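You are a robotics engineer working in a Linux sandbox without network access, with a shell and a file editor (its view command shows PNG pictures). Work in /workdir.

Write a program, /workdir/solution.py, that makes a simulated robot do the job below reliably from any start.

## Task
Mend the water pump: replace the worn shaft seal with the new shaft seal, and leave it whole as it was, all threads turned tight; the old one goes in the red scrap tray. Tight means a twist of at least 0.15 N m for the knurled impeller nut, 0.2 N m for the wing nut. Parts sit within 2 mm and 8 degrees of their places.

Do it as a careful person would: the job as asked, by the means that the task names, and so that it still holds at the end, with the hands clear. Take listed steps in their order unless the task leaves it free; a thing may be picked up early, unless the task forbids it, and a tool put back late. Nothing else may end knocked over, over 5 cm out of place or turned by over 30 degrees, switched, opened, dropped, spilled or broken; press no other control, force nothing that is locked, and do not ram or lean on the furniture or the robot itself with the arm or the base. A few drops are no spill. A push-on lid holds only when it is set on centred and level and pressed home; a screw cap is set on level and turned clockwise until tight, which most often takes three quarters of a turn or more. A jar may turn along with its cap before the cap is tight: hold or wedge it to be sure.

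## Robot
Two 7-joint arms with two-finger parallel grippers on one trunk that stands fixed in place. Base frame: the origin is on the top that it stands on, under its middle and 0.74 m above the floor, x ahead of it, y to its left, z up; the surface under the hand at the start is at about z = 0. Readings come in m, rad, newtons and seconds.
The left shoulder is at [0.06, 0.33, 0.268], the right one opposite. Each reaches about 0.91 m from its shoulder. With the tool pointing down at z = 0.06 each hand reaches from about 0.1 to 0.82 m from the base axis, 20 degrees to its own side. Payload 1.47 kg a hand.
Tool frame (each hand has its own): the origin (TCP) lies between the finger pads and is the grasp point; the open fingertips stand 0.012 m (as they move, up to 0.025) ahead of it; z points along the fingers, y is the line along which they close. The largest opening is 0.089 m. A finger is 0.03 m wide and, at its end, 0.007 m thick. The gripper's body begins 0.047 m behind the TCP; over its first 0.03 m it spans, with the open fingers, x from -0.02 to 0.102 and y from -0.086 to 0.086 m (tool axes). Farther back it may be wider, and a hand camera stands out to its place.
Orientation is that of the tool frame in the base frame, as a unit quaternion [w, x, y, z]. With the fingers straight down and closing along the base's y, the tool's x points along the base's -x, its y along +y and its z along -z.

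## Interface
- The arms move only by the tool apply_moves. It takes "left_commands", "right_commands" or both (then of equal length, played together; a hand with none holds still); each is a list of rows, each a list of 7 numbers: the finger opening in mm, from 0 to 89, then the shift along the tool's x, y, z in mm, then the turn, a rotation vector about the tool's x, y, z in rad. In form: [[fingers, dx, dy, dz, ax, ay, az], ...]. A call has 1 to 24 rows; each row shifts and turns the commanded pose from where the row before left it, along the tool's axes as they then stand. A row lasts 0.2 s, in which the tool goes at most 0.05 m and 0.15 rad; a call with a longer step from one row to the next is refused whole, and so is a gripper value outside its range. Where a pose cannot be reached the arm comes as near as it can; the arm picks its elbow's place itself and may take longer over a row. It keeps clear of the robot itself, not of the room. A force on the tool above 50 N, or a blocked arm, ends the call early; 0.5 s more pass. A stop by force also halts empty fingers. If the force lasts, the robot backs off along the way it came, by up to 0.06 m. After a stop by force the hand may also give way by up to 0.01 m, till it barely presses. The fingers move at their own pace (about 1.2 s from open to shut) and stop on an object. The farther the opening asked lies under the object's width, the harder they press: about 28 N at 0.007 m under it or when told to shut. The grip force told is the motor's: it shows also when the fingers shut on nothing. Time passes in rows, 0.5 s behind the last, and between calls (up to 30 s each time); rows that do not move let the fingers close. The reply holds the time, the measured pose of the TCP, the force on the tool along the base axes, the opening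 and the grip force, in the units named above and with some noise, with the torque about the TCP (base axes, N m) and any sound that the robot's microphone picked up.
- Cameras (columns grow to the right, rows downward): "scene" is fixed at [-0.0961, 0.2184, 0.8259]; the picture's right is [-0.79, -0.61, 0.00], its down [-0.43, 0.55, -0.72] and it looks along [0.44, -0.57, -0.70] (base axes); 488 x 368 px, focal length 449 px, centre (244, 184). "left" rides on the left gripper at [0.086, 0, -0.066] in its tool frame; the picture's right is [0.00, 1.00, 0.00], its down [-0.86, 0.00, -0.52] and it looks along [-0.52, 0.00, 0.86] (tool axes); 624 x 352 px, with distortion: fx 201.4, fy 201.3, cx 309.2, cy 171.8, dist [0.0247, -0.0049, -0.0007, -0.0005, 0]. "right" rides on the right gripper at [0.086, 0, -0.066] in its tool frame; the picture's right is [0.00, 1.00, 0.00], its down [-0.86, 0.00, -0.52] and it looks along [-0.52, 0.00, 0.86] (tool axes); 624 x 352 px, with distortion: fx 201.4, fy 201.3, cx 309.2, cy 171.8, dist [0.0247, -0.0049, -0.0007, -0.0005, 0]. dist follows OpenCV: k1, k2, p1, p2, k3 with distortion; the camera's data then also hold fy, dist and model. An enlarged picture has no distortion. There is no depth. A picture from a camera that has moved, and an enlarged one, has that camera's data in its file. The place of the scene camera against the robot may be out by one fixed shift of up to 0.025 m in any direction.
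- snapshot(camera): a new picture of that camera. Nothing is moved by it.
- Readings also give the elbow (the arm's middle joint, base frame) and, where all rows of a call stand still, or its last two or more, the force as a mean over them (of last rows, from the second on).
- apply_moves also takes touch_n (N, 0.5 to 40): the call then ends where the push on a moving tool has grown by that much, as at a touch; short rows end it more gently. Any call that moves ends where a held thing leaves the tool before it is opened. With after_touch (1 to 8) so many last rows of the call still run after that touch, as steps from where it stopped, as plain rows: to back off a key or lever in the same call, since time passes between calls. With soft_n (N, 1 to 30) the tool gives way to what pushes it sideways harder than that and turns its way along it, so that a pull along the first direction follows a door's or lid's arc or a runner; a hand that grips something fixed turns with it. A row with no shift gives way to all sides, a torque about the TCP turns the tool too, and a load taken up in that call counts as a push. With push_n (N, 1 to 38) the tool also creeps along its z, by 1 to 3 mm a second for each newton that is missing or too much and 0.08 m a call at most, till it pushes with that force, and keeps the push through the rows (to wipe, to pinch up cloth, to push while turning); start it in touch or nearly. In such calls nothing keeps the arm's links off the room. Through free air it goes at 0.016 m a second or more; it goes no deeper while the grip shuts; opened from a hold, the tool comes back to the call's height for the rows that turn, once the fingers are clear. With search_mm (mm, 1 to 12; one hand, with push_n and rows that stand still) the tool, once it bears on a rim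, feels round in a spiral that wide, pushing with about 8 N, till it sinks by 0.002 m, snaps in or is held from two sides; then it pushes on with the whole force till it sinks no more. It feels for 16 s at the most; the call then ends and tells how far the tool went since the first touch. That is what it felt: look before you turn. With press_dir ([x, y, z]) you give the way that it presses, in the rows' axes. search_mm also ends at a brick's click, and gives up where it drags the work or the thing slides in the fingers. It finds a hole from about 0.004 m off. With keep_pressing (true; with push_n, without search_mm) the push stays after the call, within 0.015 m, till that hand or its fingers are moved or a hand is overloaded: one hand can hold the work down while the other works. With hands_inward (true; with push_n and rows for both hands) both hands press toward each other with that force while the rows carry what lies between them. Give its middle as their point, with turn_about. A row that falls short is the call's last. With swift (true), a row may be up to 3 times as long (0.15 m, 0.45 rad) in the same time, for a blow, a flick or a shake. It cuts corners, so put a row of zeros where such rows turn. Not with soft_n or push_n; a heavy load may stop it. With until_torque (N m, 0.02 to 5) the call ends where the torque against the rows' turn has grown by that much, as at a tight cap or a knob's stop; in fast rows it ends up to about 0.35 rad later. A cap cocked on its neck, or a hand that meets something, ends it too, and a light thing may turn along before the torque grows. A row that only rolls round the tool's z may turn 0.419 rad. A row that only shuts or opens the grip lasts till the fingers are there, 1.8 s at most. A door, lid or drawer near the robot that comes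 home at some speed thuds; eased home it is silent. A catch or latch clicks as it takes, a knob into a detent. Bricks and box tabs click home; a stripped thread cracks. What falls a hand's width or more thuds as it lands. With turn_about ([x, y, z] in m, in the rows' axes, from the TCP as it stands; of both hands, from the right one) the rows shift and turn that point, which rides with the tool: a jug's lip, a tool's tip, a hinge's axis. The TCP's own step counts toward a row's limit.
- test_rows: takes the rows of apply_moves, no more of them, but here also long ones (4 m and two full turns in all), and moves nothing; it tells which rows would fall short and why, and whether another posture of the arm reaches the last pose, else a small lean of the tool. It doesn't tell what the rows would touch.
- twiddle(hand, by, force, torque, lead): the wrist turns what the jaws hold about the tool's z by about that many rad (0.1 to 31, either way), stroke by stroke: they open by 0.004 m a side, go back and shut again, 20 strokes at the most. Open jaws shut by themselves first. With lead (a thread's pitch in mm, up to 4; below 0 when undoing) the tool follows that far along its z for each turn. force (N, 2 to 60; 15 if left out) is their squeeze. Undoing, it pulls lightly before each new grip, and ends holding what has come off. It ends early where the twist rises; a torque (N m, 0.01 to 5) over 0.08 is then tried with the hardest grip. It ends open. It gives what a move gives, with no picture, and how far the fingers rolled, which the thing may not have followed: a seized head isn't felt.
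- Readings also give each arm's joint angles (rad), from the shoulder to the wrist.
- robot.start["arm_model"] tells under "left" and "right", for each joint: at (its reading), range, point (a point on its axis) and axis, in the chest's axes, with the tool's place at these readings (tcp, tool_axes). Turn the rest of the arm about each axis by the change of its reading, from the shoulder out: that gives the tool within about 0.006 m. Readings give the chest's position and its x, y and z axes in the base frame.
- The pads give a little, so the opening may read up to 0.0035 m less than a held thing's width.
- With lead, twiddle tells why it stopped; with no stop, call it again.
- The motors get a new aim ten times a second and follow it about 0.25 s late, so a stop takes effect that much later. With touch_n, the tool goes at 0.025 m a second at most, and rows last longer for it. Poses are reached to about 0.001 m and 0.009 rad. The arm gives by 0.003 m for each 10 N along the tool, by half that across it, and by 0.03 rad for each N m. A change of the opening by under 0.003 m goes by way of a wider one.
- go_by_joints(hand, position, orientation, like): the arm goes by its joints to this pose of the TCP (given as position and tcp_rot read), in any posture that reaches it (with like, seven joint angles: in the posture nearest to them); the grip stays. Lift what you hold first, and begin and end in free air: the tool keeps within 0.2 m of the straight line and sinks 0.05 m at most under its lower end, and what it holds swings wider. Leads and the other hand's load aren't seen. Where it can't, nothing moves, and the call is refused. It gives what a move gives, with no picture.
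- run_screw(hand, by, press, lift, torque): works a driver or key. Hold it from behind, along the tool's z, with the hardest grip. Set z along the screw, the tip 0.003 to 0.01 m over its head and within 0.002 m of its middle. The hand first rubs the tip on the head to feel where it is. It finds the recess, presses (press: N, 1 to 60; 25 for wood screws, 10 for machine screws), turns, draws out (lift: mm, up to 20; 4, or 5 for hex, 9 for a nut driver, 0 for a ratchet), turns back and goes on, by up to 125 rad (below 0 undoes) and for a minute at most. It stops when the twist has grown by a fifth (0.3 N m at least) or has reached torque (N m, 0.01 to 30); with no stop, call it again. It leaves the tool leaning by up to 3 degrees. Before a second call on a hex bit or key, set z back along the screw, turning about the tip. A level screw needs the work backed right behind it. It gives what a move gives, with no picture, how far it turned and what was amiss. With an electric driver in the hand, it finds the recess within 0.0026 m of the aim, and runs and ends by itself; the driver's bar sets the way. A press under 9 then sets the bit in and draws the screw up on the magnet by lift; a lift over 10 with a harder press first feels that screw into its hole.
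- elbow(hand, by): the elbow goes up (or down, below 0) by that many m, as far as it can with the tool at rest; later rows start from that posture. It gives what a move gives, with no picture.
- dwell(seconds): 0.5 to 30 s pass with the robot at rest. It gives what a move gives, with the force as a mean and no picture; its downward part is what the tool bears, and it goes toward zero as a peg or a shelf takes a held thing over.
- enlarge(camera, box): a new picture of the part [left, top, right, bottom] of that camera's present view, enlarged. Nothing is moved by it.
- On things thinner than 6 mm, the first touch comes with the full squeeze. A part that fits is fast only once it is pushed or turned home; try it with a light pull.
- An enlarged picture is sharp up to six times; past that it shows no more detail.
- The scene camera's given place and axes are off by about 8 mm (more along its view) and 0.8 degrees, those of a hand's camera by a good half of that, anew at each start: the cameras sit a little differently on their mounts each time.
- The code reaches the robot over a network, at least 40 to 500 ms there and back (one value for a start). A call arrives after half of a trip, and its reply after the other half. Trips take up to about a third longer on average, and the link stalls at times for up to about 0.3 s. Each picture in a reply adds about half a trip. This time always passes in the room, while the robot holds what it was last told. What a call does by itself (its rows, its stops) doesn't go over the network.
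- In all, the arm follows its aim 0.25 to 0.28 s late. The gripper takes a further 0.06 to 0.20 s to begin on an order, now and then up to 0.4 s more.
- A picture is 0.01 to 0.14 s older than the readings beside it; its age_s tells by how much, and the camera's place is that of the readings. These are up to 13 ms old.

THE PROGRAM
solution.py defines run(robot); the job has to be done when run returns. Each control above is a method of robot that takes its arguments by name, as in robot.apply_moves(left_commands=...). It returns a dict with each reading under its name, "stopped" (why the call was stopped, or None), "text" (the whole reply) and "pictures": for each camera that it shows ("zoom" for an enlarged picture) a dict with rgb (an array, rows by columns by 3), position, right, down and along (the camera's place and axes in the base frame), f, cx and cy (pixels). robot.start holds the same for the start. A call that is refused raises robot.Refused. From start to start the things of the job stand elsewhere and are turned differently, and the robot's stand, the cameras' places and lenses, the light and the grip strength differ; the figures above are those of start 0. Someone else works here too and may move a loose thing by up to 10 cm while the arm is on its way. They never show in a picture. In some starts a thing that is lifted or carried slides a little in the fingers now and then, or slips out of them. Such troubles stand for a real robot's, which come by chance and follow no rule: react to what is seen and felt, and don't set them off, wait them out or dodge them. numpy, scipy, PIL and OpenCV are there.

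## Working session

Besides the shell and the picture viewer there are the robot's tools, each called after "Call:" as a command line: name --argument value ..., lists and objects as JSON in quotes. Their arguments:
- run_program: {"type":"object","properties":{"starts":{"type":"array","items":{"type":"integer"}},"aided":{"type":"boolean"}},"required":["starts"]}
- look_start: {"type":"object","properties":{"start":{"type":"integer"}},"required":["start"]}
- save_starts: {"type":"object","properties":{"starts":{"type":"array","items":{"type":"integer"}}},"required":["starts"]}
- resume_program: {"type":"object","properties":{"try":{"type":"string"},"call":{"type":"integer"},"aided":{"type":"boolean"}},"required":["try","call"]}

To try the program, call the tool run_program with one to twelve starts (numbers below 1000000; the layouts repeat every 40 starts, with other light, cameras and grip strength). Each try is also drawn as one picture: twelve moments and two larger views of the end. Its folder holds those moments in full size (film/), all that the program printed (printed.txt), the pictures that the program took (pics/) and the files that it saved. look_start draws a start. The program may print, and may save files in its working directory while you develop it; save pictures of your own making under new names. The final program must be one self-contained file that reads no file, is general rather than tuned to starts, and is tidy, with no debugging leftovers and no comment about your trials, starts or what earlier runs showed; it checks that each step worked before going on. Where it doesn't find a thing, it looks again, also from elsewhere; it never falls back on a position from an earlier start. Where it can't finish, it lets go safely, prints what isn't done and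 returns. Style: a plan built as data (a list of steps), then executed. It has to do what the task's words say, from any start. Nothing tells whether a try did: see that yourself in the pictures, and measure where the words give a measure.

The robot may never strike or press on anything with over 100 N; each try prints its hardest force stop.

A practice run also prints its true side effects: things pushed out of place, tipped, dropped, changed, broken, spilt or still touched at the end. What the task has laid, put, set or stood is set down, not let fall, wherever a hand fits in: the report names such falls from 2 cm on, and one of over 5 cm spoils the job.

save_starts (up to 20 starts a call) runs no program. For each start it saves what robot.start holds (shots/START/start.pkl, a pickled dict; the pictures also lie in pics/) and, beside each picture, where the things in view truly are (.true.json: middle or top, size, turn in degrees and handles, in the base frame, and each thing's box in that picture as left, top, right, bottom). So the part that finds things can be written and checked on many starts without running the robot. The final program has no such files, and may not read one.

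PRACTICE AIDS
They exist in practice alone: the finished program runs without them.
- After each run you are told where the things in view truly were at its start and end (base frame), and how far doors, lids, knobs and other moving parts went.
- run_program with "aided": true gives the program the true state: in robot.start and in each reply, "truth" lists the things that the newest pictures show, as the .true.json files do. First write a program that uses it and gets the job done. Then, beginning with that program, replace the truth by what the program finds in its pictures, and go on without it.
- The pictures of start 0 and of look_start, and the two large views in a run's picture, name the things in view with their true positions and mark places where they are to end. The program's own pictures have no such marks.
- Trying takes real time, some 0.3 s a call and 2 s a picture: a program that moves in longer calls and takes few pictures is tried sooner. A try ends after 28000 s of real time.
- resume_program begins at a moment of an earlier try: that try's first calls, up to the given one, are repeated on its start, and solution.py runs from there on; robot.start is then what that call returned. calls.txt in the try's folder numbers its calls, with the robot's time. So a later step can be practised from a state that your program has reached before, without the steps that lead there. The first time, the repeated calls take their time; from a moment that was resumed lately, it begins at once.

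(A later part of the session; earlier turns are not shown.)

```bash
cd /workdir && sed -n 1,345p src/f_job.py
```

```text
# ---------------------------------------------------------------- the job

WIDE_HEIGHT, HOVER = 0.33, 0.045
LEAST_GAP = 1.5                 # of fingers that hold something
TWISTS = np.arange(-2.25, 2.3, 0.25)
TILTS = np.radians([0, 7, 13, 18, 24, 30, -12, -25, -35, -44])
STEEP_TILTS = np.radians([-60, -52, -44, -35, -25, -12, 0, 12, 20, 26, 32])
PAD_SPOTS = ((0.0, 0.005), (0.005, 0.003), (0.010, 0.002))      # toward the lower corner of a pad, and back from its tip
CORNER_SPOTS = [(along, 0.002) for along in (0.0, 0.007, -0.007, 0.013, -0.013, -0.017)]


class Job:
    """The skills that the plan is made of. Each goes on from the state that the parts are in."""

    def __init__(self, robot):
        self.arm, self.spare_arm = Arm(robot, "right"), Arm(robot, "left")
        self.bench = Bench([self.arm.shoulder, self.spare_arm.shoulder])
        self.home = Stance(self.arm.shoulder + [0.24, 0.18, WIDE_HEIGHT + 0.02], 0.0)
        self.hold = None
        self.chosen, self.shunned = [], []      # the last stance that was picked, and those that have led to trouble
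        self.tried = []                         # where a fallen part was sought in vain

    def follow(self, name, skills):
        """Use the skill that a part's state calls for, until it is in a state that calls for none."""
        part = self.bench.parts[name]
        for _ in range(12):
            if part.state not in skills:
                return
            self.straighten()
            skills[part.state](self, part)
        raise Trouble(f"the {name} does not get to its place")

    # -------- getting about

    def tool_points(self):
        return self.hold.points(round(self.arm.gap)) if self.hold else hand_points(self.arm.opening)

    def route(self, goal):
        """The stances to go through: straight there if that is clear, else up, across (not steeply tilted) and down."""
        start = self.arm.stance
        steep = [end for end in (start, goal) if abs(end.tilt) > 0.45 and not start.resembles(goal)]
        corners = [start, *[Stance(end.place, end.yaw, np.clip(end.tilt, -0.25, 0.25)) for end in steep], goal]
        way = [start] + [step for a, b in zip(corners, corners[1:]) for step in self.arm.way(a, b, 0.02)]
        lacking = self.bench.lacking(way, self.tool_points(), 0.02)
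        if lacking.max() > 0:
            height = max(stance.place[2] + max(lack, 0.0) for stance, lack in zip(way, lacking))
            corners = [start, *[corner.level(height) for corner in corners], goal]
        return [corner for corner in corners if not (corner.equals(start) or corner.equals(goal))] + [goal]

    def can_travel(self, goal, *onward):
        corners = [self.arm.stance, *self.route(goal), *onward]
        ways = [self.arm.way(a, b) for a, b in zip(corners, corners[1:])]
        return self.arm.reaches([step for way in ways for step in way[::-(len(way) // 4 + 1)][::-1]])

    def travel(self, goal):
        *corners, goal = self.route(goal)
        for corner in corners:
            self.arm.go(corner, rest=0)
            self.check_hold()
        self.arm.go(goal, step=0.035)
        self.check_hold()

    def straighten(self):
        """Take the empty hand home and the arm into its first posture, if steep tilts have swung the elbow aside."""
        if not self.hold and abs(self.arm.read("joint angles")[2]) > 1.7:
            self.travel(self.home.higher(0.05))
            self.arm.unfold(self.home.higher(0.05))

    def best_stance(self, options, points, without=None, least_room=0.003):
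        """Of (stance, cost) options the one that is in reach and leaves most room for its cost, or None.

        Stances like those that have led to trouble cost more.
        """
        options = [(stance, cost + 2 * sum(stance.resembles(other) for other in self.shunned))
                   for stance, cost in options if self.arm.spans(stance)]
        ranked = []
        for first in range(0, len(options), 100):
            stances, costs = zip(*options[first:first + 100])
            room = self.bench.room(stances, points, without)
            ranked += [(cost - 250 * free, stance) for stance, cost, free in zip(stances, costs, room) if free >= least_room]
        for _, stance in sorted(ranked, key=lambda option: option[0])[:30]:
            if self.can_travel(stance.higher(HOVER), stance):
                self.chosen = [stance]
                return stance
        return None

    def overlook(self, point, height, ahead=0.0, twist=0.0):
        """Stand over a point, or so that it lies some way toward the camera; as near to that as the arm gets."""
        arm = self.arm
        places = [(at(point, height) - ahead * heading(arm.facing(point, turn)), turn)
                  for turn in sorted(TWISTS, key=lambda turn: abs(turn - twist))]
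        stances = list(filter(arm.spans, [Stance(place, arm.facing(place, turn)) for place, turn in places]))[:5]
        radius = np.clip(apart(point, arm.shoulder), NEAREST + 0.03, FARTHEST - 0.05)
        for azimuth in (arm.facing(point), 0.8 * arm.facing(point)):
            stances.append(Stance(at(arm.shoulder + radius * heading(azimuth), height), azimuth - twist))
        for stance in stances:
            stance = stance.higher(max(self.bench.lacking([stance], self.tool_points(), 0.015)[0], 0.0))
            if self.can_travel(stance):
                return self.travel(stance)
        raise Trouble("the hand does not get where it has to look")

    # -------- finding things

    def make_room(self):
        """Take the left arm out of the way and bring the right one over the table."""
        spare = self.spare_arm
        aside = spare.shoulder + [0.26, 0.15, 0.42]
        if apart(spare.tcp, aside) > 0.02:
            spare.send(spare.rows([Stance(place, spare.stance.yaw) for place in (at(spare.tcp, aside[2]), aside)]))
        self.arm.unfold(self.home)

    def wide_views(self, place, shifts):
        """Views of the whole table from high up, from several sides of a place."""
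        for shift in shifts:
            point = at(place[:2] + shift, 0.0)
            self.overlook(point, WIDE_HEIGHT, twist=self.arm.facing(point))
            yield self.arm.snapshot()

    def surroundings(self, place):
        """A place, and then those round it that the hand can stand over."""
        yield at(place, 0.0)
        for angle in np.arange(6) * PI / 3:
            middle = np.maximum(at(place, 0.0) + 0.2 * heading(angle), [self.arm.shoulder[0] + 0.06, -np.inf, 0.0])
            if self.bench.workable(middle) and self.bench.others[self.bench.grid.index(middle)] < 0.2:
                yield middle

    def near_views(self, middle, z):
        """Enlarged views of what lies round a place, from three sides."""
        for twist in (0.0, 1.5, -1.5):
            self.overlook(middle, 0.27, 0.02, twist)
            yield self.arm.zoom(at(middle, z), 0.13)

    def find_pump(self):
        """Find the closed pump, and measure on it how the camera sits on the hand."""
        middle = at(self.arm.tcp, 0.0)
        self.arm.send(self.arm.still())
        views = chain([self.arm.snapshot()], self.wide_views(middle, ((0.04, 0.2), (-0.08, 0.1), (0.04, -0.2))))
        for view, turn in zip(views, (0.0, 0.45, -0.45, 0.2)):
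            for place in likely_places(view, pump_rims(True), middle, 0.35, blue=True, count=1):
                if self.measure_pump(place, turn):
                    return
        raise Trouble("the pump is not to be seen")

    def measure_pump(self, axis, turn):
        arm, views = self.arm, []
        arm.opening = 60
        for height, twist in ((0.26, -1.8), (0.18, -1.8), (0.18, 0.0), (0.18, 1.8), (0.26, 1.8)):
            self.overlook(axis, height, twist=twist + turn)
            views.append(arm.zoom(at(axis, 0.12), 0.02 + 0.22 * height))
            if len(views) == 1:
                axis, match = best_place(views[0], pump_rims(True), axis, 0.03, 0.0012)
                if match < 0.25:
                    return False
        sightings = [(view, pump_rims(True), (0.0, 0.0)) for view in views]
        axis, _ = fit_mount(sightings, arm.mount, axis, 0.0, (0.0012, 0.0005))
        hub = raised(HUB_RIMS, HUB_SEAT)
        yaw, _ = best_yaw(views, on_studs(outline_of(hub)), axis, 0.0, blur=0.0008)
        for side in (1, -1):
            stud = placed(np.array([0, side * STUD_SPAN, STUD_TOP]), axis, yaw)
            self.overlook(stud, 0.18, twist=0.6 * side)
            views.append(arm.zoom(stud, 0.03))
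            sightings += [(view, hub, (0.0, side * STUD_SPAN)) for view in (views[-1], views[0], views[4])]
        axis, yaw = fit_mount(sightings, arm.mount, axis, yaw, (0.0003,))
        axis, yaw, matches = refine_mount(views, arm.mount, axis, yaw)
        if min(matches[:5]) < 0.3:
            arm.mount.error = np.zeros(6)
            return False
        self.bench.pump, self.bench.pump_yaw = axis, outlet_side(views[:5], axis, yaw)
        return True

    def survey(self):
        """Find the tray and the new seal, and see where the table is free."""
        bench, seal, views = self.bench, self.bench.parts["new seal"], []
        for view in self.wide_views(bench.pump, ((0.12, -0.2), (0.08, -0.02), (-0.04, 0.15), (0.12, 0.22))):
            views.append(view)
            if bench.tray is None:
                bench.tray, bench.tray_yaw = see_tray(view, bench.pump, 0.45) or (None, 0.0)
            if seal.state == "lost":
                self.pick_out(seal, view, bench.pump, 0.4)
        if bench.tray is None:
            self.find_tray(bench.pump)
        bench.chart(views)
        if seal.state == "lost":
            seal.place = bench.pump
            self.search(seal)

    def spot(self, part, near, reach):
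        """Look closely for a part that stands upright near a foot point, and note where it stands."""
        view = self.arm.zoom(near + [0, 0, part.height / 2], min(part.radius, 0.045) + reach + 0.006)
        found = see_part(view, part, near, reach)
        if found:
            part.place, part.yaw = found
        return bool(found)

    def pick_out(self, part, view, middle, reach):
        """Look closer at the places where a part seems to stand on the table, until one of them shows it."""
        for place in likely_places(view, part.rims, middle, reach, blue=part.hue[1] > 0.3):
            if not self.bench.hidden(place, view.camera()[0], part) and self.spot(part, place, 0.006):
                part.state = "table"
                return True
        return False

    def pick_out_on_pump(self, part):
        """See whether a part has dropped over its shaft or studs."""
        for part.rise in (THREAD, 0.0) if part.stroke else (0.0,):
            seat = self.bench.seat(part)
            if apart(self.arm.tcp, seat) < 0.13 and self.spot(part, seat, 0.004) and apart(part.place, seat) < 0.0012:
                part.state = "loose"
                return True
        return False

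    def look_closer(self, part, point):
        """The match, middle and rotation of the part's best pose near a point, from close views of three sides."""
        views = []
        for twist in (0.0, 1.6, -1.6):
            self.overlook(point, point[2] + 0.15 + part.radius, twist=twist)
            views.append(self.arm.zoom(point, part.radius + 0.02))
        views = [view for view in views if not self.bench.hidden(point, view.camera()[0], part)] or views
        match, middle, turn = fit_pose(views, part, point, self.bench)
        return match * 0.8 ** sum(apart(middle, tried) < 0.01 for tried in self.tried), middle, turn

    def search(self, part):
        """Find a part that is not where it was, however it lies."""
        poses, part.tumbled = [], True
        for middle in self.surroundings(part.place):
            views = []
            for view in self.near_views(middle, 0.05):
                views.append(view)
                if self.pick_out_on_pump(part) or self.pick_out(part, view, middle, 0.13):
                    return
            for point in see_lying(views, part, middle, 0.14, self.bench)[:2]:
                poses.append(self.look_closer(part, point))
                if poses[-1][0] > GOOD_MATCH:
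                    return self.bench.note(part, *poses[-1][1:])
        match, *pose = max(poses, key=lambda pose: pose[0], default=[0.0])
        if match < 0.75 * GOOD_MATCH:
            raise Trouble(f"the {part.name} is not to be seen")
        self.bench.note(part, *pose)

    def pump_stands(self):
        """See from where the hand is that the pump stands where it stood."""
        bench = self.bench
        axis = see_pump(self.arm.zoom(at(bench.pump, 0.11), 0.06), bench.closed, bench.pump, 0.008)
        return axis is not None and apart(axis, bench.pump) < 0.002

    def find_pump_again(self):
        """Measure the pump's place anew from two sides. Tells whether it was seen."""
        bench = self.bench
        for view in self.near_views(bench.pump, 0.1):
            for place in likely_places(view, pump_rims(bench.closed), bench.pump, 0.13, count=1):
                views, axes = [], []
                for twist in (-1.2, 1.2):
                    self.overlook(place, 0.2, 0.05 if self.hold else 0.0, twist)
                    views.append(self.arm.zoom(at(place, 0.11), 0.075))
                    axes.append(see_pump(views[-1], bench.closed, place, 0.012))
                if all(axis is not None for axis in axes) and apart(*axes) < 0.002:
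                    bench.pump = np.mean(axes, 0)
                    bench.pump_yaw = see_pump_yaw(views, bench.closed, bench.pump)
                    return True
        return False

    def find_tray(self, near):
        for middle in self.surroundings(near):
            self.overlook(middle, WIDE_HEIGHT, 0.02)
            found = see_tray(self.arm.snapshot(), middle, 0.25)
            if found:
                self.bench.tray, self.bench.tray_yaw = found
                return
        raise Trouble("the red tray is not to be seen")

    def go_to_tray(self):
        """Go over the tray, wherever it stands now, and measure it from there."""
        bench = self.bench
        for _ in range(3):
            self.overlook(bench.tray, 0.2, 0.03)
            before, found = bench.tray, see_tray(self.arm.zoom(at(bench.tray, 0.02), 0.1), bench.tray, 0.15)
            if found:
                bench.tray, bench.tray_yaw = found
            else:
                self.find_tray(before)
            if apart(bench.tray, before) < 0.015:
                return
        raise Trouble("the red tray does not stay where it is seen")

    # -------- taking hold and letting go

    @property
    def holding(self):
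        return self.hold is not None and self.arm.gap > LEAST_GAP

    def check_hold(self):
        if self.hold and not self.holding:
            raise Trouble(f"the {self.hold.part.name} has left the fingers")

    def close_on(self, part, stance, square=True):
        """Come down over a part and shut the fingers on it."""
        arm, near = self.arm, stance.higher(0.02)
        touched = arm.go(near, step=0.005, touch_n=6)
        if not touched:
            arm.settle(near)
            touched = arm.go(stance, step=0.005, rest=0, touch_n=6)
        if touched and arm.tcp[2] > stance.place[2] + 0.002:
            raise Trouble(f"the hand met something over the {part.name}")
        self.shut(part, stance, square)
        foot = arm.tool.inv().apply(part.place - arm.tcp) * [1, 0, 1]
        square = square and stance.tilt == 0 and abs(foot[0]) < 0.003
        self.hold = Hold(part, foot, part.yaw - stance.yaw, stance.tilt, square)

    def shut(self, part, stance, square=True):
        """Shut the fingers and check that they have the part: by its width, if it stands square."""
        self.arm.settle(stance, opening=0)
        gap = self.arm.gap
        if gap < max(LEAST_GAP, 0.15 * part.width) or (square and abs(gap - part.width) > 0.1 * part.width + 1.5):
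            raise Trouble(f"the fingers did not get the {part.name}")

    def lift(self, part, by):
        """Raise the gripped part straight up, without forcing it."""
        part.state = "hand"
        if self.arm.go(self.arm.stance.higher(by), step=0.005, touch_n=14):
            raise Trouble(f"the {part.name} sticks")
        self.check_hold()

    def let_go(self, state, foot):
        """Open the fingers and rise clear of the part that they held."""
        part = self.hold.part
        part.state, part.place, part.yaw = state, foot, self.arm.stance.yaw + self.hold.turn
        part.axis = self.arm.tool.apply(self.hold.axes.apply(UPRIGHT))
        self.hold = None
        self.arm.open(part.opening)
        self.arm.go(self.arm.stance.higher(HOVER), step=0.02)

    def upright_grips(self, part, shares=(0.0,)):
        """The ways to take an upright part, each with its cost; shares tell how much of the usual depth they may give up."""
        ahead, tips = self.arm.facing(part.place), fingertips(part.width)
        yaws = [nearest(part.yaw, ahead, PI) + turn for turn in (0, PI, -PI)] if part.flat else ahead - TWISTS
        usual = part.height + tips - part.grip
        for tilt, along, share in product(TILTS, (0.0, -0.005, 0.005, -0.009, 0.009), shares):
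            depth = usual * (1 - share) - 0.015 * abs(np.sin(tilt)) + along * np.sin(tilt)
            cost = 2.5 * abs(tilt) + 3.0 * (tilt != 0 or along != 0) + 12000 * along ** 2 + 2.5 * (1 - depth / usual)
            for yaw in yaws if depth > 0.0028 else ():
                stance = Stance(part.place, yaw, tilt)
                stance.place = part.place + [0, 0, part.height - depth] - stance.tool.apply([along, 0, tips])
                yield stance, cost + 0.3 * abs(ahead - yaw)
```

```bash
cd /workdir && sed -n 346,660p src/f_job.py; cat src/g_plan.py
```

```text
    def righting_grips(self, part, spots):
        """The ways to take a part that lies anyhow; they cost less the better tilting the hand then stands it up."""
        waist = part.place + part.axis * (part.height - 0.002 if part.axis is UPRIGHT else part.waist)
        ahead, way = self.arm.facing(waist), np.arctan2(part.axis[1], part.axis[0])
        small = part.radius < 0.02 or part.axis is UPRIGHT
        for turn in np.arange(-24, 25, 1 if small else 12) * PI / 12:
            yaw = nearest(way, ahead, PI) + turn
            lean, sideways = part.lean(yaw), np.arcsin(abs(part.axis @ heading(yaw + PI / 2)))
            for tilt, (along, deep) in product(STEEP_TILTS, spots) if small else [(lean, spots[0])]:
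                stance = Stance(waist, yaw, tilt)
                stance.place = waist - stance.tool.apply([np.copysign(1, tilt) * along, 0, fingertips(part.width) - deep])
                left = abs(tilt - lean - np.clip(tilt - lean, STEEP_TILTS[0], STEEP_TILTS[-1]))
                upset = min(left + 2 * sideways, max(np.arccos(part.axis[2]), 1.6))
                askew = abs(np.sin(2 * turn)) * (part.axis is not UPRIGHT)
                yield stance, 6 * upset + abs(tilt) + 150 * abs(along) + 2 * askew

    def best_grip(self, part):
        """The best stance to take a part in, or None."""
        points = hand_points(part.opening)
        if part.axis is not UPRIGHT:
            return self.best_stance(self.righting_grips(part, PAD_SPOTS), points)
        return (self.best_stance(self.upright_grips(part), points, part)
                or self.best_stance(self.upright_grips(part, (0.25, 0.45, 0.65)), points, part))

    def pick_up(self, part):
        """Take a part that stands on the table, if it is still there when the hand gets there."""
        self.arm.opening = part.opening
        part.axis = UPRIGHT
        stance = self.best_grip(part)
        if stance is None:
            part.state = "fallen"
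            return
        self.travel(stance.higher(HOVER))
        place, yaw = part.place, part.yaw
        if not self.spot(part, place, 0.008):
            rim = placed(ring(*part.rims[0], count=4)[:, 0], place)
            part.state = "fallen" if any(self.bench.hidden(point, self.arm.camera, part) for point in rim) else "lost"
        elif part.chamfer and part.tumbled and not shows_chamfer(self.arm.zoom(part.top, 0.025), part):
            part.state, part.place, part.axis = "fallen", part.top, -UPRIGHT
        elif apart(place, part.place) < 0.003 and abs(part.yaw - yaw) < 0.15:
            turn = part.yaw - yaw if part.flat else 0.0
            self.close_on(part, Stance(stance.place + part.place - place, stance.yaw + turn, stance.tilt))
            self.lift(part, HOVER)

    def pick_up_fallen(self, part):
        """Take a part as it was seen to lie."""
        part.state, self.arm.opening = "lost", part.opening
        self.tried.append(part.place + part.axis * part.height / 2)
        stance = self.best_grip(part)
        if stance is None:
            self.arm.opening -= 5
            grips = self.righting_grips(part, CORNER_SPOTS)
            stance = self.best_stance(grips, hand_points(self.arm.opening), least_room=MARGINS[0])
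        if stance is None:
            raise Trouble(f"there is no room to take the {part.name}")
        self.travel(stance.higher(HOVER))
        self.close_on(part, stance, square=False)
        self.hold.tilt -= part.lean(stance.yaw)
        self.lift(part, HOVER)
        self.tried.clear()

    def set_down(self, stance, state):
        """Bring the held part down until it stands, let it go, and see that it is there."""
        arm, hold = self.arm, self.hold
        self.travel(stance.higher(0.02))
        arm.settle(stance.higher(0.02))
        if not arm.go(stance.higher(0.008), step=0.005, rest=0, touch_n=3):
            arm.go(stance.higher(-0.012), step=0.002, rest=0, touch_n=2.5)
        self.check_hold()
        self.let_go(state, at(arm.tcp + arm.tool.apply(hold.foot), TRAY_FLOOR if state == "tray" else 0.0))
        if not self.spot(hold.part, hold.part.place, 0.012):
            hold.part.state = "lost"

    def park(self, part):
        """Stand the held part on a free place, as upright as the hand can turn it, if possible with room for a new grip."""
        arm, bench, hold = self.arm, self.bench, self.hold
        tilts = {np.clip(hold.tilt, STEEP_TILTS[k], STEEP_TILTS[-1 - k]) for k in range(3)}
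        topples = min(abs(tilt - hold.tilt) for tilt in tilts) > 0.5
        next_tilt = STEEP_TILTS[0 if hold.tilt > 0 else -1] if topples else 0.0
        places = sorted(islice(bench.free_places(part), 24 if topples else 10),
                        key=lambda place: sum(apart(place, stance.place) < 0.02 for stance in self.shunned) > 1)
        for choosy, place in product((True, False), places):
            grips = [Stance(at(place, part.grip), arm.facing(place, twist), next_tilt) for twist in TWISTS]
            yaws = [grip.yaw for grip, room in zip(grips, bench.room(grips, hand_points(part.opening)))
                    if not choosy or (room > 0.01 and arm.spans(grip))]
            options = [(hold.standing(place, yaw, tilt), 0.4 * abs(arm.facing(place) - yaw) + 8 * abs(tilt - hold.tilt))
                       for yaw, tilt in product(yaws, tilts)]
            stance = self.best_stance(options, hold.points(part.opening))
            if stance:
                return self.set_down(stance, "table")
        raise Trouble(f"there is no free place for the {part.name}")

    def lay_in_tray(self, part):
        arm, bench, hold = self.arm, self.bench, self.hold
        if not hold.square:
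            return self.park(part)
        self.go_to_tray()
        spots = [(placed(np.array([x, y, TRAY_FLOOR]), bench.tray, bench.tray_yaw), np.hypot(x, y))
                 for x, y in product((0.0, 0.014, -0.014), (0.0, 0.012, -0.012, 0.02, -0.02))]
        yaws = nearest(bench.tray_yaw, arm.facing(bench.tray), PI / 2) + np.arange(-2, 3) * PI / 4
        options = [(hold.standing(spot + [0, 0, rise], yaw, tilt),
                    30 * off + 0.3 * abs(arm.facing(spot) - yaw) + 300 * rise + 8 * tilt)
                   for (spot, off), yaw, rise, tilt in product(spots, yaws, (0.0, 0.008), TILTS[:4])]
        stance = self.best_stance(options, hold.points(part.opening))
        if stance is None:
            raise Trouble("there is no room for the hand in the tray")
        self.set_down(stance, "tray")

    # -------- on the pump

    def see_on_pump(self, part, twist, within):
        """See from just over it that a part is where it should be on the pump, which may have moved; if not, it is lost."""
        for again in (False, True):
            if again:
                self.find_pump_again()
            seat, turn = self.bench.seat(part), twist - again * np.copysign(0.8, twist)
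            self.travel(Stance(at(seat, max(seat[2] + part.grip + 0.032, 0.16)), self.arm.facing(seat, turn)))
            found = self.spot(part, seat, 0.005) and apart(part.place, seat) < within
            part.place = seat
            if found:
                return True
        part.state = "lost"
        return False

    def grip_on_pump(self, part, twist):
        """Shut the fingers on a part that sits on the pump, with the wrist near a twist. Tells whether it was there."""
        arm = self.arm
        arm.opening = part.opening
        if not self.see_on_pump(part, twist, 0.0025):
            return False
        if part.flat:
            twist = nearest(arm.facing(part.place) - part.yaw, np.sign(twist) * (MOST_TWIST - PI / 2), PI)
        self.close_on(part, Stance(part.place + [0, 0, part.grip], arm.facing(part.place, twist)))
        return True

    def square_twist(self):
        """The least twist at which the fingers close along the line of the studs."""
        return nearest(self.arm.facing(self.bench.pump) - self.bench.pump_yaw, 0.0, PI)

    def regrip(self, nut, turn):
        """Open the fingers, turn the wrist back, and take the nut again."""
        arm, hold, self.hold = self.arm, self.hold, None
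        arm.opening = nut.opening
        arm.send(arm.still() + (arm.rolling(turn) if turn else []))
        self.shut(nut, Stance(self.bench.seat(nut) + [0, 0, nut.grip], arm.stance.yaw))
        self.hold = Hold(nut, UPRIGHT * nut.grip, hold.turn)

    def turn(self, nut, angle, step=MOST_ROLL, **options):
        """Turn the gripped nut, counter-clockwise for a positive angle, and keep count."""
        before = self.arm.stance.yaw
        stopped = self.arm.send(self.arm.rolling(angle, step), **options)
        nut.rise = np.clip(nut.rise + (self.arm.stance.yaw - before) / (2 * PI) * PITCH, 0.0, THREAD)
        self.check_hold()
        return stopped

    def lifted(self, nut):
        """How far the gripped nut is above where its thread would keep it."""
        return self.arm.tcp[2] - self.hold.foot[2] - self.bench.seat(nut)[2]

    def comes_off(self, nut):
        """Pull lightly at the gripped nut, and tell whether it comes along."""
        self.arm.send(self.arm.still(7), push_n=4, press_dir=UP)
        self.check_hold()
        return self.lifted(nut) > 0.005

    def unscrew(self, nut):
        """Turn a nut until it comes off: gently at the end of its thread, and back a little where it jams."""
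        arm = self.arm
        for _ in range(int(4 * THREAD / PITCH * 2 * PI / nut.stroke)):
            free = (THREAD - nut.rise) / PITCH * 2 * PI
            if (free < 1.5 or self.lifted(nut) > 0.002) and self.comes_off(nut):
                return
            if arm.twist + nut.stroke / 2 < 0.3:
                self.regrip(nut, -nut.stroke)
            left, guard = arm.twist + nut.stroke / 2, dict(until_torque=0.16) if nut.rise > 0.3 * PITCH else {}
            angle, step = (min(left, free), MOST_ROLL) if free > 0.5 else (min(left, 1.0), 0.08)
            if self.turn(nut, angle, step, push_n=3, press_dir=UP, **guard):
                self.turn(nut, -0.4, 0.1)
        raise Trouble(f"the {nut.name} does not come off")

    def lift_off(self, part):
        """Take a part off the pump."""
        if self.grip_on_pump(part, part.stroke / 2 or self.square_twist()):
            if part.stroke:
                self.unscrew(part)
            self.lift(part, max(part.guide + 0.012 + part.grip - self.arm.stance.place[2], 0.002))

    def seated(self):
        """The stance in which the held part sits on the pump."""
        arm, hold, seat = self.arm, self.hold, self.bench.seat(self.hold.part)
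        if hold.part.stroke:
            return hold.stance(seat, arm.facing(seat, -hold.part.stroke / 2))
        yaw = nearest(self.bench.pump_yaw - hold.turn, arm.facing(seat))
        return hold.stance(seat, yaw if abs(arm.facing(seat) - yaw) < 2.2 else nearest(yaw, arm.facing(seat), PI))

    def bring_over(self, part):
        """Bring the held part over its shaft or studs. Tells whether it sits in the fingers fit to go on."""
        arm, bench = self.arm, self.bench
        self.overlook(bench.pump, 0.2, 0.05, arm.facing(bench.pump) - self.seated().yaw)
        if not (self.pump_stands() or self.find_pump_again()):
            raise Trouble("the pump is not to be seen")
        self.travel(self.seated().higher(part.guide + 0.017 - bench.seat(part)[2]))
        if not part.flat:
            middle = arm.tcp + arm.tool.apply(self.hold.foot) + UPRIGHT * part.height / 2
            self.hold = self.hold.as_seen(arm.zoom(middle, part.radius + 0.008))
        return self.hold.square

    def insert(self, part):
        """Lower the held part over its shaft or studs, feeling for them if need be."""
        arm, bench = self.arm, self.bench
        part.rise = THREAD if part.stroke else 0.0
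        if not (self.hold.square and self.bring_over(part)):
            return self.park(part)
        seated = self.seated()
        over, home = seated.higher(part.guide + 0.005 - bench.seat(part)[2]), seated.place[2]
        arm.settle(over.higher(0.012))
        if not arm.go(over, step=0.005, rest=0, touch_n=3):
            arm.settle(over)
            arm.go(seated.higher(-0.004), step=0.004, rest=0, touch_n=3)
        for _ in range(1 if part.stroke else 3):
            if not part.stroke and arm.tcp[2] > home + 0.0012:
                arm.go(arm.stance.level(home - 0.004), step=0.003, rest=0, touch_n=8)
            self.check_hold()
            if arm.tcp[2] > home + 0.0015:
                arm.send(arm.still(8), push_n=5 if part.stroke else 10, search_mm=4)
        self.check_hold()
        if arm.tcp[2] > home + (0.007 if part.stroke else 0.002):
            raise Trouble(f"the {part.name} does not go on")
        self.hold.foot = arm.tool.inv().apply(bench.seat(part) - arm.tcp)
        part.state = "loose"

    def check_thread(self, nut):
        if self.comes_off(nut):
            nut.state, nut.tumbled = "hand", True
            raise Trouble(f"the {nut.name} has not caught its thread")

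    def start_thread(self, nut):
        """Give a nut its first turn about its own axis, and feel that the thread has taken."""
        arm, seat, start = self.arm, self.bench.seat(nut), self.arm.stance.yaw
        angle = min(PI, nut.stroke / 2 - arm.twist)
        yaws = np.linspace(start, start - angle, MOST_ROWS + 1)[1:]
        arm.send(arm.rows([self.hold.stance(seat, yaw).level(arm.aim[0][2]) for yaw in yaws]), push_n=4)
        self.check_thread(nut)
        nut.rise -= angle / (2 * PI) * PITCH
        self.regrip(nut, PI)

    def screw_down(self, nut):
        """Run a nut down its thread and tighten it."""
        arm = self.arm
        if nut.rise > THREAD - 0.3 * PITCH:
            self.start_thread(nut)
        for _ in range(int(3 * THREAD / PITCH * 2 * PI / nut.stroke)):
            if nut.stroke / 2 - arm.twist < 0.3:
                self.regrip(nut, nut.stroke)
            left, free = nut.stroke / 2 - arm.twist, (nut.rise / PITCH - 0.15) * 2 * PI
            if free > 0.3:
                stopped = self.turn(nut, -min(left, free), push_n=3, until_torque=0.14)
            else:
                stopped = self.turn(nut, -min(left, 2.5), 0.11, push_n=3, until_torque=0.12)
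            if stopped and self.tighten(nut):
                return
            if nut.rise == 0:
                self.check_thread(nut)
        raise Trouble(f"the {nut.name} does not get tight")

    def tighten(self, nut):
        """Turn a nut slowly from a fresh grip, and tell whether it was felt to take its twist."""
        for torque in nut.torques:
            self.regrip(nut, (PI if nut.flat else 2.0) if self.arm.twist > 0.9 else 0.0)
            if self.turn(nut, -0.9, 0.04, until_torque=torque):
                return True
        return False

    def secure(self, part):
        """Screw down or press home a part that is over its shaft or studs, let it go, and see that it sits."""
        if not self.hold:
            if part.rise and not part.stroke:
                return self.lift_off(part)
            if not self.grip_on_pump(part, -part.stroke / 2 or self.square_twist()):
                return
        if part.stroke:
            self.screw_down(part)
        else:
            self.arm.send(self.arm.still(6), push_n=14)
        part.rise = 0.0
        self.let_go("loose", self.bench.seat(part))
        if not self.see_on_pump(part, self.arm.twist, 0.0015):
            return
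        if part is self.bench.parts["cover"] and abs(np.sin(part.yaw - self.bench.pump_yaw)) > 0.07:
            return self.lift_off(part)
        part.state = "pump"

    # -------- the end, and trouble

    def stand_back(self):
        self.overlook(self.bench.pump + [0.0, -0.1, 0.0], WIDE_HEIGHT)

    def recover(self):
        """After trouble: leave the hand empty and in free air, and note what became of its part."""
        arm, hold = self.arm, self.hold
        self.shunned, self.chosen = self.shunned + self.chosen, []
        arm.aim_here()
        arm.send(arm.still())
        if hold and hold.part.state == "hand":
            if self.holding and not arm.go(arm.stance.higher(0.03), step=0.005, touch_n=9) and self.holding:
                return self.park(hold.part)
            hold.part.state, hold.part.place, hold.part.yaw = "lost", at(arm.tcp, 0.0), arm.stance.yaw + hold.turn
        self.hold = None
        arm.open(hold.part.opening if hold else max(arm.opening, min(round(arm.gap) + 10, 89), 30))
        if arm.tcp[2] < 0.25:
            arm.go(arm.stance.higher(HOVER), step=0.02)


# ---------------------------------------------------------------- the plan

# What to do with a part in each state. A step is done when its part is in a state that is not named.
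FETCH = {"lost": Job.search, "fallen": Job.pick_up_fallen}
TAKE_OFF = {**FETCH, "pump": Job.lift_off, "loose": Job.lift_off, "hand": Job.park}
SCRAP = {**TAKE_OFF, "table": Job.pick_up, "hand": Job.lay_in_tray}
FIT = {**FETCH, "table": Job.pick_up, "hand": Job.insert, "loose": Job.secure}

PLAN = [
    ("make room for the right arm", Job.make_room),
    ("find the pump", Job.find_pump),
    ("find the tray and the new seal", Job.survey),
    ("take off the first wing nut", Job.follow, "first wing nut", TAKE_OFF),
    ("take off the second wing nut", Job.follow, "second wing nut", TAKE_OFF),
    ("take off the cover", Job.follow, "cover", TAKE_OFF),
    ("take off the knurled nut", Job.follow, "knurled nut", TAKE_OFF),
    ("take off the impeller", Job.follow, "impeller", TAKE_OFF),
    ("put the worn seal in the red tray", Job.follow, "worn seal", SCRAP),
    ("fit the new seal", Job.follow, "new seal", FIT),
    ("fit the impeller", Job.follow, "impeller", FIT),
    ("screw the knurled nut on tight", Job.follow, "knurled nut", FIT),
    ("fit the cover", Job.follow, "cover", FIT),
    ("screw the first wing nut on tight", Job.follow, "first wing nut", FIT),
    ("screw the second wing nut on tight", Job.follow, "second wing nut", FIT),
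    ("take the hand clear", Job.stand_back),
]
ATTEMPTS = 6


def carry_out(job, troubles, skill, *arguments):
    """Do one step, with a new attempt after each trouble. Tells whether it is done."""
    for attempt in range(ATTEMPTS):
        try:
            if attempt:
                job.recover()
            skill(job, *arguments)
            return True
        except troubles as trouble:
            print(f"Trouble: {trouble}.")
    return False


def run(robot):
    job, troubles = Job(robot), (Trouble, robot.Refused)
    for number, (_, *step) in enumerate(PLAN):
        if not carry_out(job, troubles, *step):
            carry_out(job, troubles, Job.recover)
            print("Not done: " + "; ".join(words for words, *_ in PLAN[number:]) + ".")
            return
    print("The new seal is in, the pump is closed and tight, and the worn seal lies in the red tray.")
```

```bash
cd /workdir && rm -rf src_033 && cp -r src src_033 && cat dev/trace.py dev/stage.py dev/short.sh dev/sub.py && cat dev/drops3.py
```

```text
# ======== dev tracer (never in the final file)
import time as _time, pickle as _pickle, traceback as _tb, functools as _ft
_LOG=open('log.txt','w',buffering=1); _D=[0]; _T=[0.0]; _TRUTH=[None]; _N=[0]; _JOB=[None]; _VIEWS=[]
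def _say(*a): print('%6.1f'%_T[0],' '*_D[0],*a,file=_LOG)
def _f(x):
    if isinstance(x,Part): return x.name
    if isinstance(x,Stance): return 'S(%s y%.0f t%.0f)'%(_f(x.place),np.degrees(x.yaw),np.degrees(x.tilt))
    if isinstance(x,np.ndarray): return str(np.round(x*1000,1).tolist()) if x.size<=6 else 'arr'
    if isinstance(x,(float,np.floating)): return '%.3f'%x
    if isinstance(x,(tuple,list)): return '('+','.join(_f(y) for y in x[:7])+')'
    if isinstance(x,(str,int,bool,np.bool_)) or x is None: return str(x)
    return type(x).__name__
_NAMES={'first wing nut':'wing nut','second wing nut':'wing nut','cover':'pump cover','knurled nut':'knurled','impeller':'brass impeller','worn seal':'worn','new seal':'new shaft'}
def _true(part,near):
    c=[t for t in _TRUTH[0] or [] if _NAMES[part.name] in t['name'] and 'foot_top_z' in t]
    if not c: return ''
    t=min(c,key=lambda t:apart(t['centre'],near))
    return 'TRUE %s foot %.0f yaw %s tilt %s'%(_f(np.array(t['centre'])),t['foot_top_z'][0]*1000,t['yaw'],t.get('tilt'))
def _wrap(cls,name,quiet=False):
    fn=getattr(cls,name)
    @_ft.wraps(fn)
    def w(self,*a,**k):
        if not quiet: _say('>',name,*map(_f,a))
        _D[0]+=1
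        try: r=fn(self,*a,**k)
        except Trouble as e:
            if not getattr(e,'said',0): _say('!! TROUBLE',e); e.said=1
            raise
        finally: _D[0]-=1
        if name=='spot': _say('< spot',a[0].name,'near',_f(a[1]),r,_f(a[0].place),'yaw %.1f'%np.degrees(a[0].yaw),_true(a[0],a[1]),_TINT[0],'pic',len(_VIEWS)-1); _TINT[0]=''
        elif name=='search': _say('< search',a[0].state,_f(a[0].place),'axis',_f(a[0].axis),'rise',_f(a[0].rise))
        elif name=='measure_pump': _say('< measure',r,_f(self.bench.pump),'%.2f'%np.degrees(self.bench.pump_yaw),_f(self.arm.mount.error))
        elif name=='survey': _say('< tray',_f(self.bench.tray),'%.0f'%np.degrees(self.bench.tray_yaw)); cv2.imwrite('map.png',np.stack([self.bench.bare*80.,np.sqrt(np.minimum(self.bench.heights(self.bench.grid.points(),0.),.3)/.3)*255,0*self.bench.others],-1)[::-1,::-1].astype(np.uint8))
        elif name=='look_closer': _say('< closer %.2f'%r[0],_f(r[1]),'tilt %.0f'%np.degrees(np.arccos(r[2].as_matrix()[2,2])),_true(a[0],r[1]),'pic',len(_VIEWS)-1)
        elif name=='close_on': _say('< hold',_f(self.hold.foot),'gap %.1f'%self.arm.gap)
        elif name=='turn': _say('< turn',_f(a[1]),r,'turns %.2f'%(a[0].rise*1000))
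        elif r is not None: _say('<',name,_f(r))
        return r
    setattr(cls,name,w)
for _n,_v in list(vars(Job).items()):
    if callable(_v) and not _n.startswith('_') and _n not in ('tool_points','route','check_hold','wide_views','near_views','grip_options','shut','seated','upright_grips','righting_grips','surroundings','can_travel','square_twist','straighten','best_grip','check_thread','lifted'):
        _wrap(Job,_n,_n in('look_closer','spot','turn','best_stance','regrip','overlook'))
for _d in (FETCH,TAKE_OFF,SCRAP,FIT):
    for _k in _d: _d[_k]=getattr(Job,_d[_k].__name__)
PLAN[:]=[(w,getattr(Job,f.__name__),*a) for w,f,*a in PLAN]
_cf=colour_fits
def colour_fits(view,part,foot):
    radius,z=max(part.rims); _TINT[0]='tint %.2f match %s'%(np.median(blueness(view.sample(view.project(ring(.8*radius,z)[:,0]+foot)))),np.round([outline_match(view,placed(ring(*r),foot)) for r in part.rims],2))
    return _cf(view,part,foot)
_TINT=['']
_as=Hold.as_seen
def _as2(self,view):
    r=_as(self,view); o=outline_of(self.part.rims)
    c=[t for t in _TRUTH[0] or [] if _NAMES[self.part.name] in t['name'] and 'foot_top_z' in t]; tr=''
    if c:
        t=c[0]; m=view.tool.as_matrix(); tr='TRUE %s tilt %s turn %.1f'%(_f(view.tool.inv().apply(np.array(t['centre'])-view.tcp)+[0,0,self.part.height/2]),t.get('tilt'),(t['yaw']-np.degrees(np.arctan2(m[0,1],-m[1,1])))%180-90)
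    _say('   as_seen',self.part.name,_f(self.foot),'%.1f'%np.degrees(self.turn),'->','same' if r is self else '%s turn %.1f tilt %.1f m %.2f'%(_f(r.foot),np.degrees(r.turn),np.degrees(r.tilt),0),tr,'pic',len(_VIEWS)-1)
    return r
Hold.as_seen=_as2
_sl=see_lying
def see_lying(views,part,*a):
    r=_sl(views,part,*a)
    _say('   lying',_f(r[:3]),_true(part,r[0] if r else part.place),'pic',len(_VIEWS)-1)
    return r
_vinit=View.__init__
def _vi(self,picture,tcp,mount):
    _vinit(self,picture,tcp,mount)
    if picture is _LASTPIC[0]:
        _pickle.dump(dict(pic=picture,tcp=tcp,error=mount.error,place=mount.place,axes=mount.axes.as_quat(),truth=_TRUTH[0],t=_T[0]),open('v%03d.pkl'%len(_VIEWS),'wb')); _VIEWS.append(1)
View.__init__=_vi; _LASTPIC=[None]
class _Proxy:
    def __init__(s,r): s._r=r; s.start=r.start; s.Refused=r.Refused
    def __getattr__(s,name):
        fn=getattr(s._r,name)
        def call(**k):
            t0=_time.time()
            try: r=fn(**k)
            except Exception as e: _say('REFUSED',name,e); raise
            if name!='test_rows': _N[0]+=1
            if r.get('pictures'):
                _TRUTH[0]=r.get('truth'); _LASTPIC[0]=list(r['pictures'].values())[-1]
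            if 'right_position' in r and name!='test_rows':
                _T[0]=r['t']; rows=k.get('right_commands',[])
                w,x,y,z=r['right_tcp_rot']; m=Rotation.from_quat([x,y,z,w]).as_matrix()
                ex=' | '.join(l for l in r['text'].split('\n') if not l.startswith(('t:','left','right_','chest','right joints')))
                ex=ex.replace('the commanded pose is now the measured one','').replace('(right hand)','').split('; the commanded pose now')[0]
                _say('  #%d'%_N[0],name[:5],len(rows),' '.join('%s=%s'%(a[:5],b) for a,b in k.items() if a in('touch_n','push_n','until_torque','search_mm')),'p',_f(np.array(r['right_position'])),'y%.0f l%.1f'%(np.degrees(np.arctan2(m[0,1],-m[1,1])),np.degrees(np.arccos(min(1,-m[2,2])))),'F',r['right_force'],'T',r['right_torque'][2],'w%.1f g%.0f'%(r['right_finger_gap']*1000,r['right_grasp_force']),'J3 %.1f J7 %.1f'%(r['right_joint angles'][2],r['right_joint angles'][6]),ex[:200])
            elif name=='test_rows' and 'fall short' in r['text']: _say('  test',r['text'][:200].replace('\n',' '))
            return r
        return call
_run=run
def run(robot):
    try: (globals().get('dev_run') or _run)(_Proxy(robot))
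    except Exception: _say(_tb.format_exc()); raise
    _say('END')

def save_job(job,robot,name):
    b=job.bench
    _pickle.dump(dict(start=job.arm.robot.start,error=job.arm.mount.error,bench={k:getattr(b,k) for k in ('pump','pump_yaw','tray','tray_yaw','bare','others')},
      parts={n:{k:getattr(p,k) for k in ('state','place','yaw','rise')} for n,p in b.parts.items()}),open(name,'wb')); _say('SAVED at call',_N[0])
def load_job(robot,name):
    d=_pickle.load(open(name,'rb')); now=robot.start; robot.start=d['start']; job=Job(robot)
    job.arm.mount.error=d['error']; vars(job.bench).update(d['bench'])
    for n,v in d['parts'].items(): vars(job.bench.parts[n]).update(v)
    job.arm.reading=now; job.arm.opening=min(round(job.arm.gap),89); job.arm.aim_here(); return job
def peek(job,word=''):
    job.arm.snapshot()
    for t in _TRUTH[0] or []:
        if 'pump cover' in t['name']: _say('PEEK',word,{k:t[k] for k in t if k in('centre','yaw','tilt')},'gap %.1f'%job.arm.gap,'grip',job.arm.read('grasp_force'),'F',job.arm.read('force'),'T',job.arm.read('torque')); return t
    _say('PEEK',word,'unseen')
short () 
{ 
    sed -E 's/stopped in row ([0-9]+) : the force on the tool changed by as much as was asked/TOUCH\1/; s/the right tool went since the first touch://; s/ J3 [-0-9.]+ J7 [-0-9.]+//; s/^ *([0-9]+)\.[0-9] +/\1 /' | cut -c1-${1:-190}
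}
story () { grep -E "INJECT|TROUBLE|< closer|lying|< search|> close_on|< hold|> set_down|> follow|< spot" runs/$1/log.txt | sed -E 's/ tint.*pic/ pic/; s/ dict$//; s/near \[[^]]*\] //; s/\.[0-9]([],])/\1/g' | awk -v a=$2 -v b=$3 '$1>=a && $1<=b' | short ${4:-170}; }
def sub(f,a,b,n=1):
    s=open(f).read(); assert s.count(a)>=1,(f,a); assert n==0 or s.count(a)==n,(f,a,s.count(a)); open(f,'w').write(s.replace(a,b))
A='src/a_head.py'; V='src/b_vision.py'; J='src/f_job.py'; C='src/c_things.py'; B='src/e_bench.py'; D='src/d_arm.py'; G='src/g_plan.py'

def dev_run(robot):
    rng=np.random.default_rng(int(abs(robot.start['right_position'][0]*1e4+robot.start['right_position'][2]*1e6))+SALT)
    names=list(_NAMES); keys=[(n,ph) for n in names for ph in ('off','on') if (n,ph) not in (('new seal','off'),('worn seal','on'))]
    w=np.array([WEIGHT.get(n,1.0) for n,_ in keys]); todo={keys[k] for k in rng.choice(len(keys),COUNT,replace=False,p=w/w.sum())}
    _say('TODO',todo); phase=['off']; tr=Job.travel; fo=Job.follow
    def travel(self,goal):
        h,arm=self.hold,self.arm
        if h and h.square and h.part.state=='hand' and (h.part.name,phase[0]) in todo:
            corners=[arm.stance,*self.route(goal)]
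            way=[s for a,b in zip(corners,corners[1:]) for s in arm.way(a,b,0.025)]
            near=[k for k,s in enumerate(way) if apart(s.place,self.bench.pump)<0.085]
            if near:
                k=int(rng.choice(near)); todo.remove((h.part.name,phase[0]))
                rows=arm.rows(way[:k+1]); more=arm.rows(way[k+1:k+3],(way[k].place,way[k].tool))+arm.still(2)
                if len(rows)>12: arm.send(rows[:-8]); rows=rows[-8:]
                _say('INJECT',h.part.name,phase[0],_f(way[k].place-self.bench.pump))
                arm.send(rows+[[h.part.width+12,*r[1:]] for r in more]); arm.opening=h.part.width+12
                arm.go(arm.stance.higher(.04)); arm.opening=0; arm.send(arm.still()); self.check_hold()
        return tr(self,goal)
    Job.travel=travel
    def follow(self,name,skills):
        phase[0]='on' if skills is FIT else 'off'; return fo(self,name,skills)
    PLAN[:]=[(w_,follow if f is fo else f,*a) for w_,f,*a in PLAN]
    _run(robot)
SALT,COUNT,WEIGHT=1,3,{'cover':1e-6,'impeller':1.4,'first wing nut':.6,'second wing nut':.6,'new seal':1.5,'worn seal':1.5}
```

```bash
cd /workdir && cat dev/off.py dev/fake.py dev/t42.py dev/mkcases.py; tail -5 /tmp/small1.txt; ls runs | tail -15; df -h . | tail -1
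```

```text
import pickle,glob,sys,time
sys.path.insert(0,'/workdir')
for f in sorted(glob.glob('/workdir/src/[a-e]_*.py')): exec(compile(open(f).read(),f,'exec'))
np.set_printoptions(precision=2,suppress=True,linewidth=170)
def quat(q): return Rotation.from_quat([*q[1:],q[0]])
def load(run,n):
    st=pickle.load(open(f'/workdir/shots/{n}/start.pkl','rb'))
    M=Mount(st['pictures']['right'],np.array(st['right_position']),quat(st['right_tcp_rot']))
    S=pickle.load(open(f'/workdir/runs/{run}/right_shots.pkl','rb'))
    V=[]
    for s in S:
        v=View(s['pic'],np.array(s['pose'][0]),M); v.tag=s['tag']; v.truth=s['truth']; V.append(v)
    return M,V
def true(v,name): return [t for t in v.truth if t['name']==name]
def draw(v,outline,scale=1,col=(0,0,255)):
    im=cv2.resize(v.rgb[...,::-1].astype(np.uint8),None,fx=scale,fy=scale,interpolation=cv2.INTER_CUBIC)
    for u in v.project(outline[:,0]):
        if abs(u).max()<5000: cv2.circle(im,tuple(np.round(((u+.5)*scale-.5)*8).astype(int)),5,col,-1,cv2.LINE_AA,3)
    return im
def sheet(ims,cols,name='/tmp/m.png',scale=1):
    h=max(i.shape[0] for i in ims);w=max(i.shape[1] for i in ims);rows=-(-len(ims)//cols)
    o=np.zeros((rows*h,cols*w,3),np.uint8)
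    for k,i in enumerate(ims):
        i=np.clip(i,0,255).astype(np.uint8)
        o[k//cols*h:k//cols*h+i.shape[0],k%cols*w:k%cols*w+i.shape[1]]=i if i.ndim==3 else i[...,None]
    cv2.imwrite(name,cv2.resize(o,None,fx=scale,fy=scale,interpolation=cv2.INTER_AREA))
SET=[0,4,6,13,15,17,22,27,31,34,36,38]
def views(run,error=None):
    V=[];M=None
    for f in sorted(glob.glob(f'/workdir/runs/{run}/v[0-9]*.pkl')):
        d=pickle.load(open(f,'rb'))
        if M is None:
            M=Mount.__new__(Mount); M.place=d['place']; M.axes=Rotation.from_quat(d['axes'])
        M.error=d['error']; v=View(d['pic'],d['tcp'],M); v.truth=d['truth'] or []; v.pic=d['pic']; v.t=d['t']; V.append(v)
    return M,V
import pickle,glob,sys,time,json
for f in sorted(glob.glob('/workdir/src/[a-g]_*.py')): exec(compile(open(f).read(),f,'exec'))
np.set_printoptions(precision=2,suppress=True,linewidth=170)
class R:
    Refused=KeyError
    def __init__(s,n): s.start=pickle.load(open(f'/workdir/shots/{n}/start.pkl','rb'))
    def test_rows(s,**k): return {'text':''}
def layout(n):
    T={}
    for f in glob.glob(f'/workdir/shots/{n}/pics/*.true.json'):
        d=json.load(open(f))
        for t in (d if isinstance(d,list) else d.get('things',d)):
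            if 'centre' in t: T[t['name']]=t
    j=Job(R(n)); b=j.bench
    b.pump=at(T['pump cover']['centre'],0.); b.pump_yaw=0.
    if 'scrap tray' in T: b.tray=at(T['scrap tray']['centre'],0.); b.tray_yaw=np.radians(T['scrap tray']['yaw'])
    if 'leaflet' in T:
        L=T['leaflet']; q=placed(b.grid.points()-at(L['centre'],0.),0.,-np.radians(L['yaw']))
        ins=np.minimum(L['size'][0]/2-abs(q[...,0]),L['size'][1]/2-abs(q[...,1])); b.others=np.clip(3*ins,0,.29)
    return j,T
exec(open('/workdir/dev/off.py').read())
CASES=pickle.load(open('/workdir/dev/cases.pkl','rb'))
def getv(run,k):
    d=pickle.load(open(f'/workdir/runs/{run}/v{k:03d}.pkl','rb')); M=Mount.__new__(Mount); M.place=d['place']; M.axes=Rotation.from_quat(d['axes']); M.error=d['error']; return View(d['pic'],d['tcp'],M)
def setup(c):
    b=Bench([np.array([.06,-.33,0]),np.array([.06,.33,0])]); b.pump,b.pump_yaw,b.tray,b.tray_yaw=c['pump'],c['pyaw'],c['tray'],c['tyaw']
    for p in b.parts.values():
        if p.name==c['name'] or (not c['closed'] and p.name not in ('impeller','knurled nut') ) or (not c['closed'] and c['name']!='cover' and (c['name']!='knurled nut')): p.state='lost'
    return b,b.parts[c['name']],[getv(c['run'],k) for k in c['ks']]
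def test(c):
    b,p,V=setup(c); t=time.time(); got=[]
    global fit_pose
    fp=fit_pose
    def rec(*a): r=fp(*a); got.append(r); return r
    fit_pose=rec
    try: see_lying(V,p,at(c['mid'],0.),.14,possible(b,p))
    finally: fit_pose=fp
    got.sort(key=lambda r:-r[0]); good=[k for k,r in enumerate(got) if np.linalg.norm(r[1]-c['c'])<max(.008,p.radius/5)]
    bad=[r[0] for r in got if np.linalg.norm(r[1]-c['c'])>p.radius+.005]
    s='%s %s %s tilt %d: '%(c['run'].replace('_start','/'),c['name'][:11],np.round((c['c']-c['pump'])*1e3).astype(int).tolist(),c['tilt'])
    if good: r=got[good[0]]; s+='rank %d m %.2f err %.1f tilt %.0f'%(good[0],r[0],1e3*np.linalg.norm(r[1]-c['c']),np.degrees(np.arccos(r[2].as_matrix()[2,2])))
    else: s+='MISS (nearest %.0f)'%min([1e3*np.linalg.norm(r[1]-c['c']) for r in got]+[999])
    return s+' false %.2f %.0fs'%(max(bad+[0]),time.time()-t)
def possible(b,p): return b if 'bench' in see_lying.__code__.co_varnames else (lambda x:b.may_rest(p,x))
if __name__=='__main__':
    from multiprocessing import Pool
    sel=[c for c in CASES if (c['name']=='cover')==(sys.argv[1]=='cover')]
    with Pool(2) as P:
        for s in P.imap(test,sel): print(s,flush=True)
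# collects search situations (3 near views + truth) from logs -> /workdir/dev/cases.pkl
import re,glob,pickle,sys,numpy as np
out=[]
for f in sorted(sum([glob.glob('runs/%s_start*/log.txt'%r) for r in sys.argv[1:]],[])):
    run=f.split('/')[1]; name=None; seen=set(); closed=True; tray=None; tyaw=0
    for l in open(f):
        m=re.search(r'< measure True (\[.*?\]) (\S+)',l)
        if m: pump=np.array(eval(m[1]))/1e3; pyaw=np.radians(float(m[2]))
        m=re.search(r'< tray (\[.*?\]) (\S+)',l)
        if m: tray=np.array(eval(m[1]))/1e3; tyaw=np.radians(float(m[2]))
        if '> lift cover' in l: closed=False
        if '> secure cover' in l: closed=True
        m=re.search(r'> search (.*)',l)
        if m: name=m[1]
        m=re.search(r' (poses|lying) .*TRUE (\[.*?\]) foot \S+ yaw (\S+) tilt (\S+) pic (\d+)',l)
        if m and name:
            c=np.array(eval(m[2]))/1e3; ks=[]; k=int(m[5]); tcps=[]
            while len(ks)<3 and k>=0:
                d=pickle.load(open(f'runs/{run}/v{k:03d}.pkl','rb'))
                if 250<d['pic']['f']<470: ks.insert(0,k); tcps.append(d['tcp']); last=d
                k-=1
            mid=np.mean(tcps,0)
            key=(name,tuple(np.round(c*200)))
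            if np.hypot(*(mid-c)[:2])<.12 and sum(s==key for s,_ in seen)<2 and (key,tuple(np.round(mid*30))) not in seen:
                seen.add((key,tuple(np.round(mid*30))))
                out.append(dict(run=run,name=name,c=c,tilt=int(m[4]),yaw=float(m[3]),ks=ks,mid=mid,pump=pump,pyaw=pyaw,tray=tray,tyaw=tyaw,closed=closed))
pickle.dump(out,open('dev/cases.pkl','wb')); print(len(out))
027/27 impeller [19, 32, 110] tilt 0: rank 0 m 0.68 err 1.6 tilt 2 false 0.14 21s
027/30 worn seal [35, -59, 18] tilt 0: MISS (nearest 12) false 0.18 14s
027/39 second wing [61, -139, 6] tilt 115: rank 0 m 0.54 err 2.4 tilt 117 false 0.39 23s
027/39 second wing [61, -139, 6] tilt 115: rank 0 m 0.29 err 1.7 tilt 116 false 0.24 23s
027/4 worn seal [18, -95, 14] tilt 124: rank 0 m 0.74 err 0.5 tilt 121 false 0.19 14s
031_start404
031_start457
032_start0
033_start101
033_start41
033_start44
033_start48
033_start51
033_start52
033_start66
033_start67
033_start68
033_start72
033_start74
033_start76
/dev/vda        252G  7.9G   74G  10% /
```

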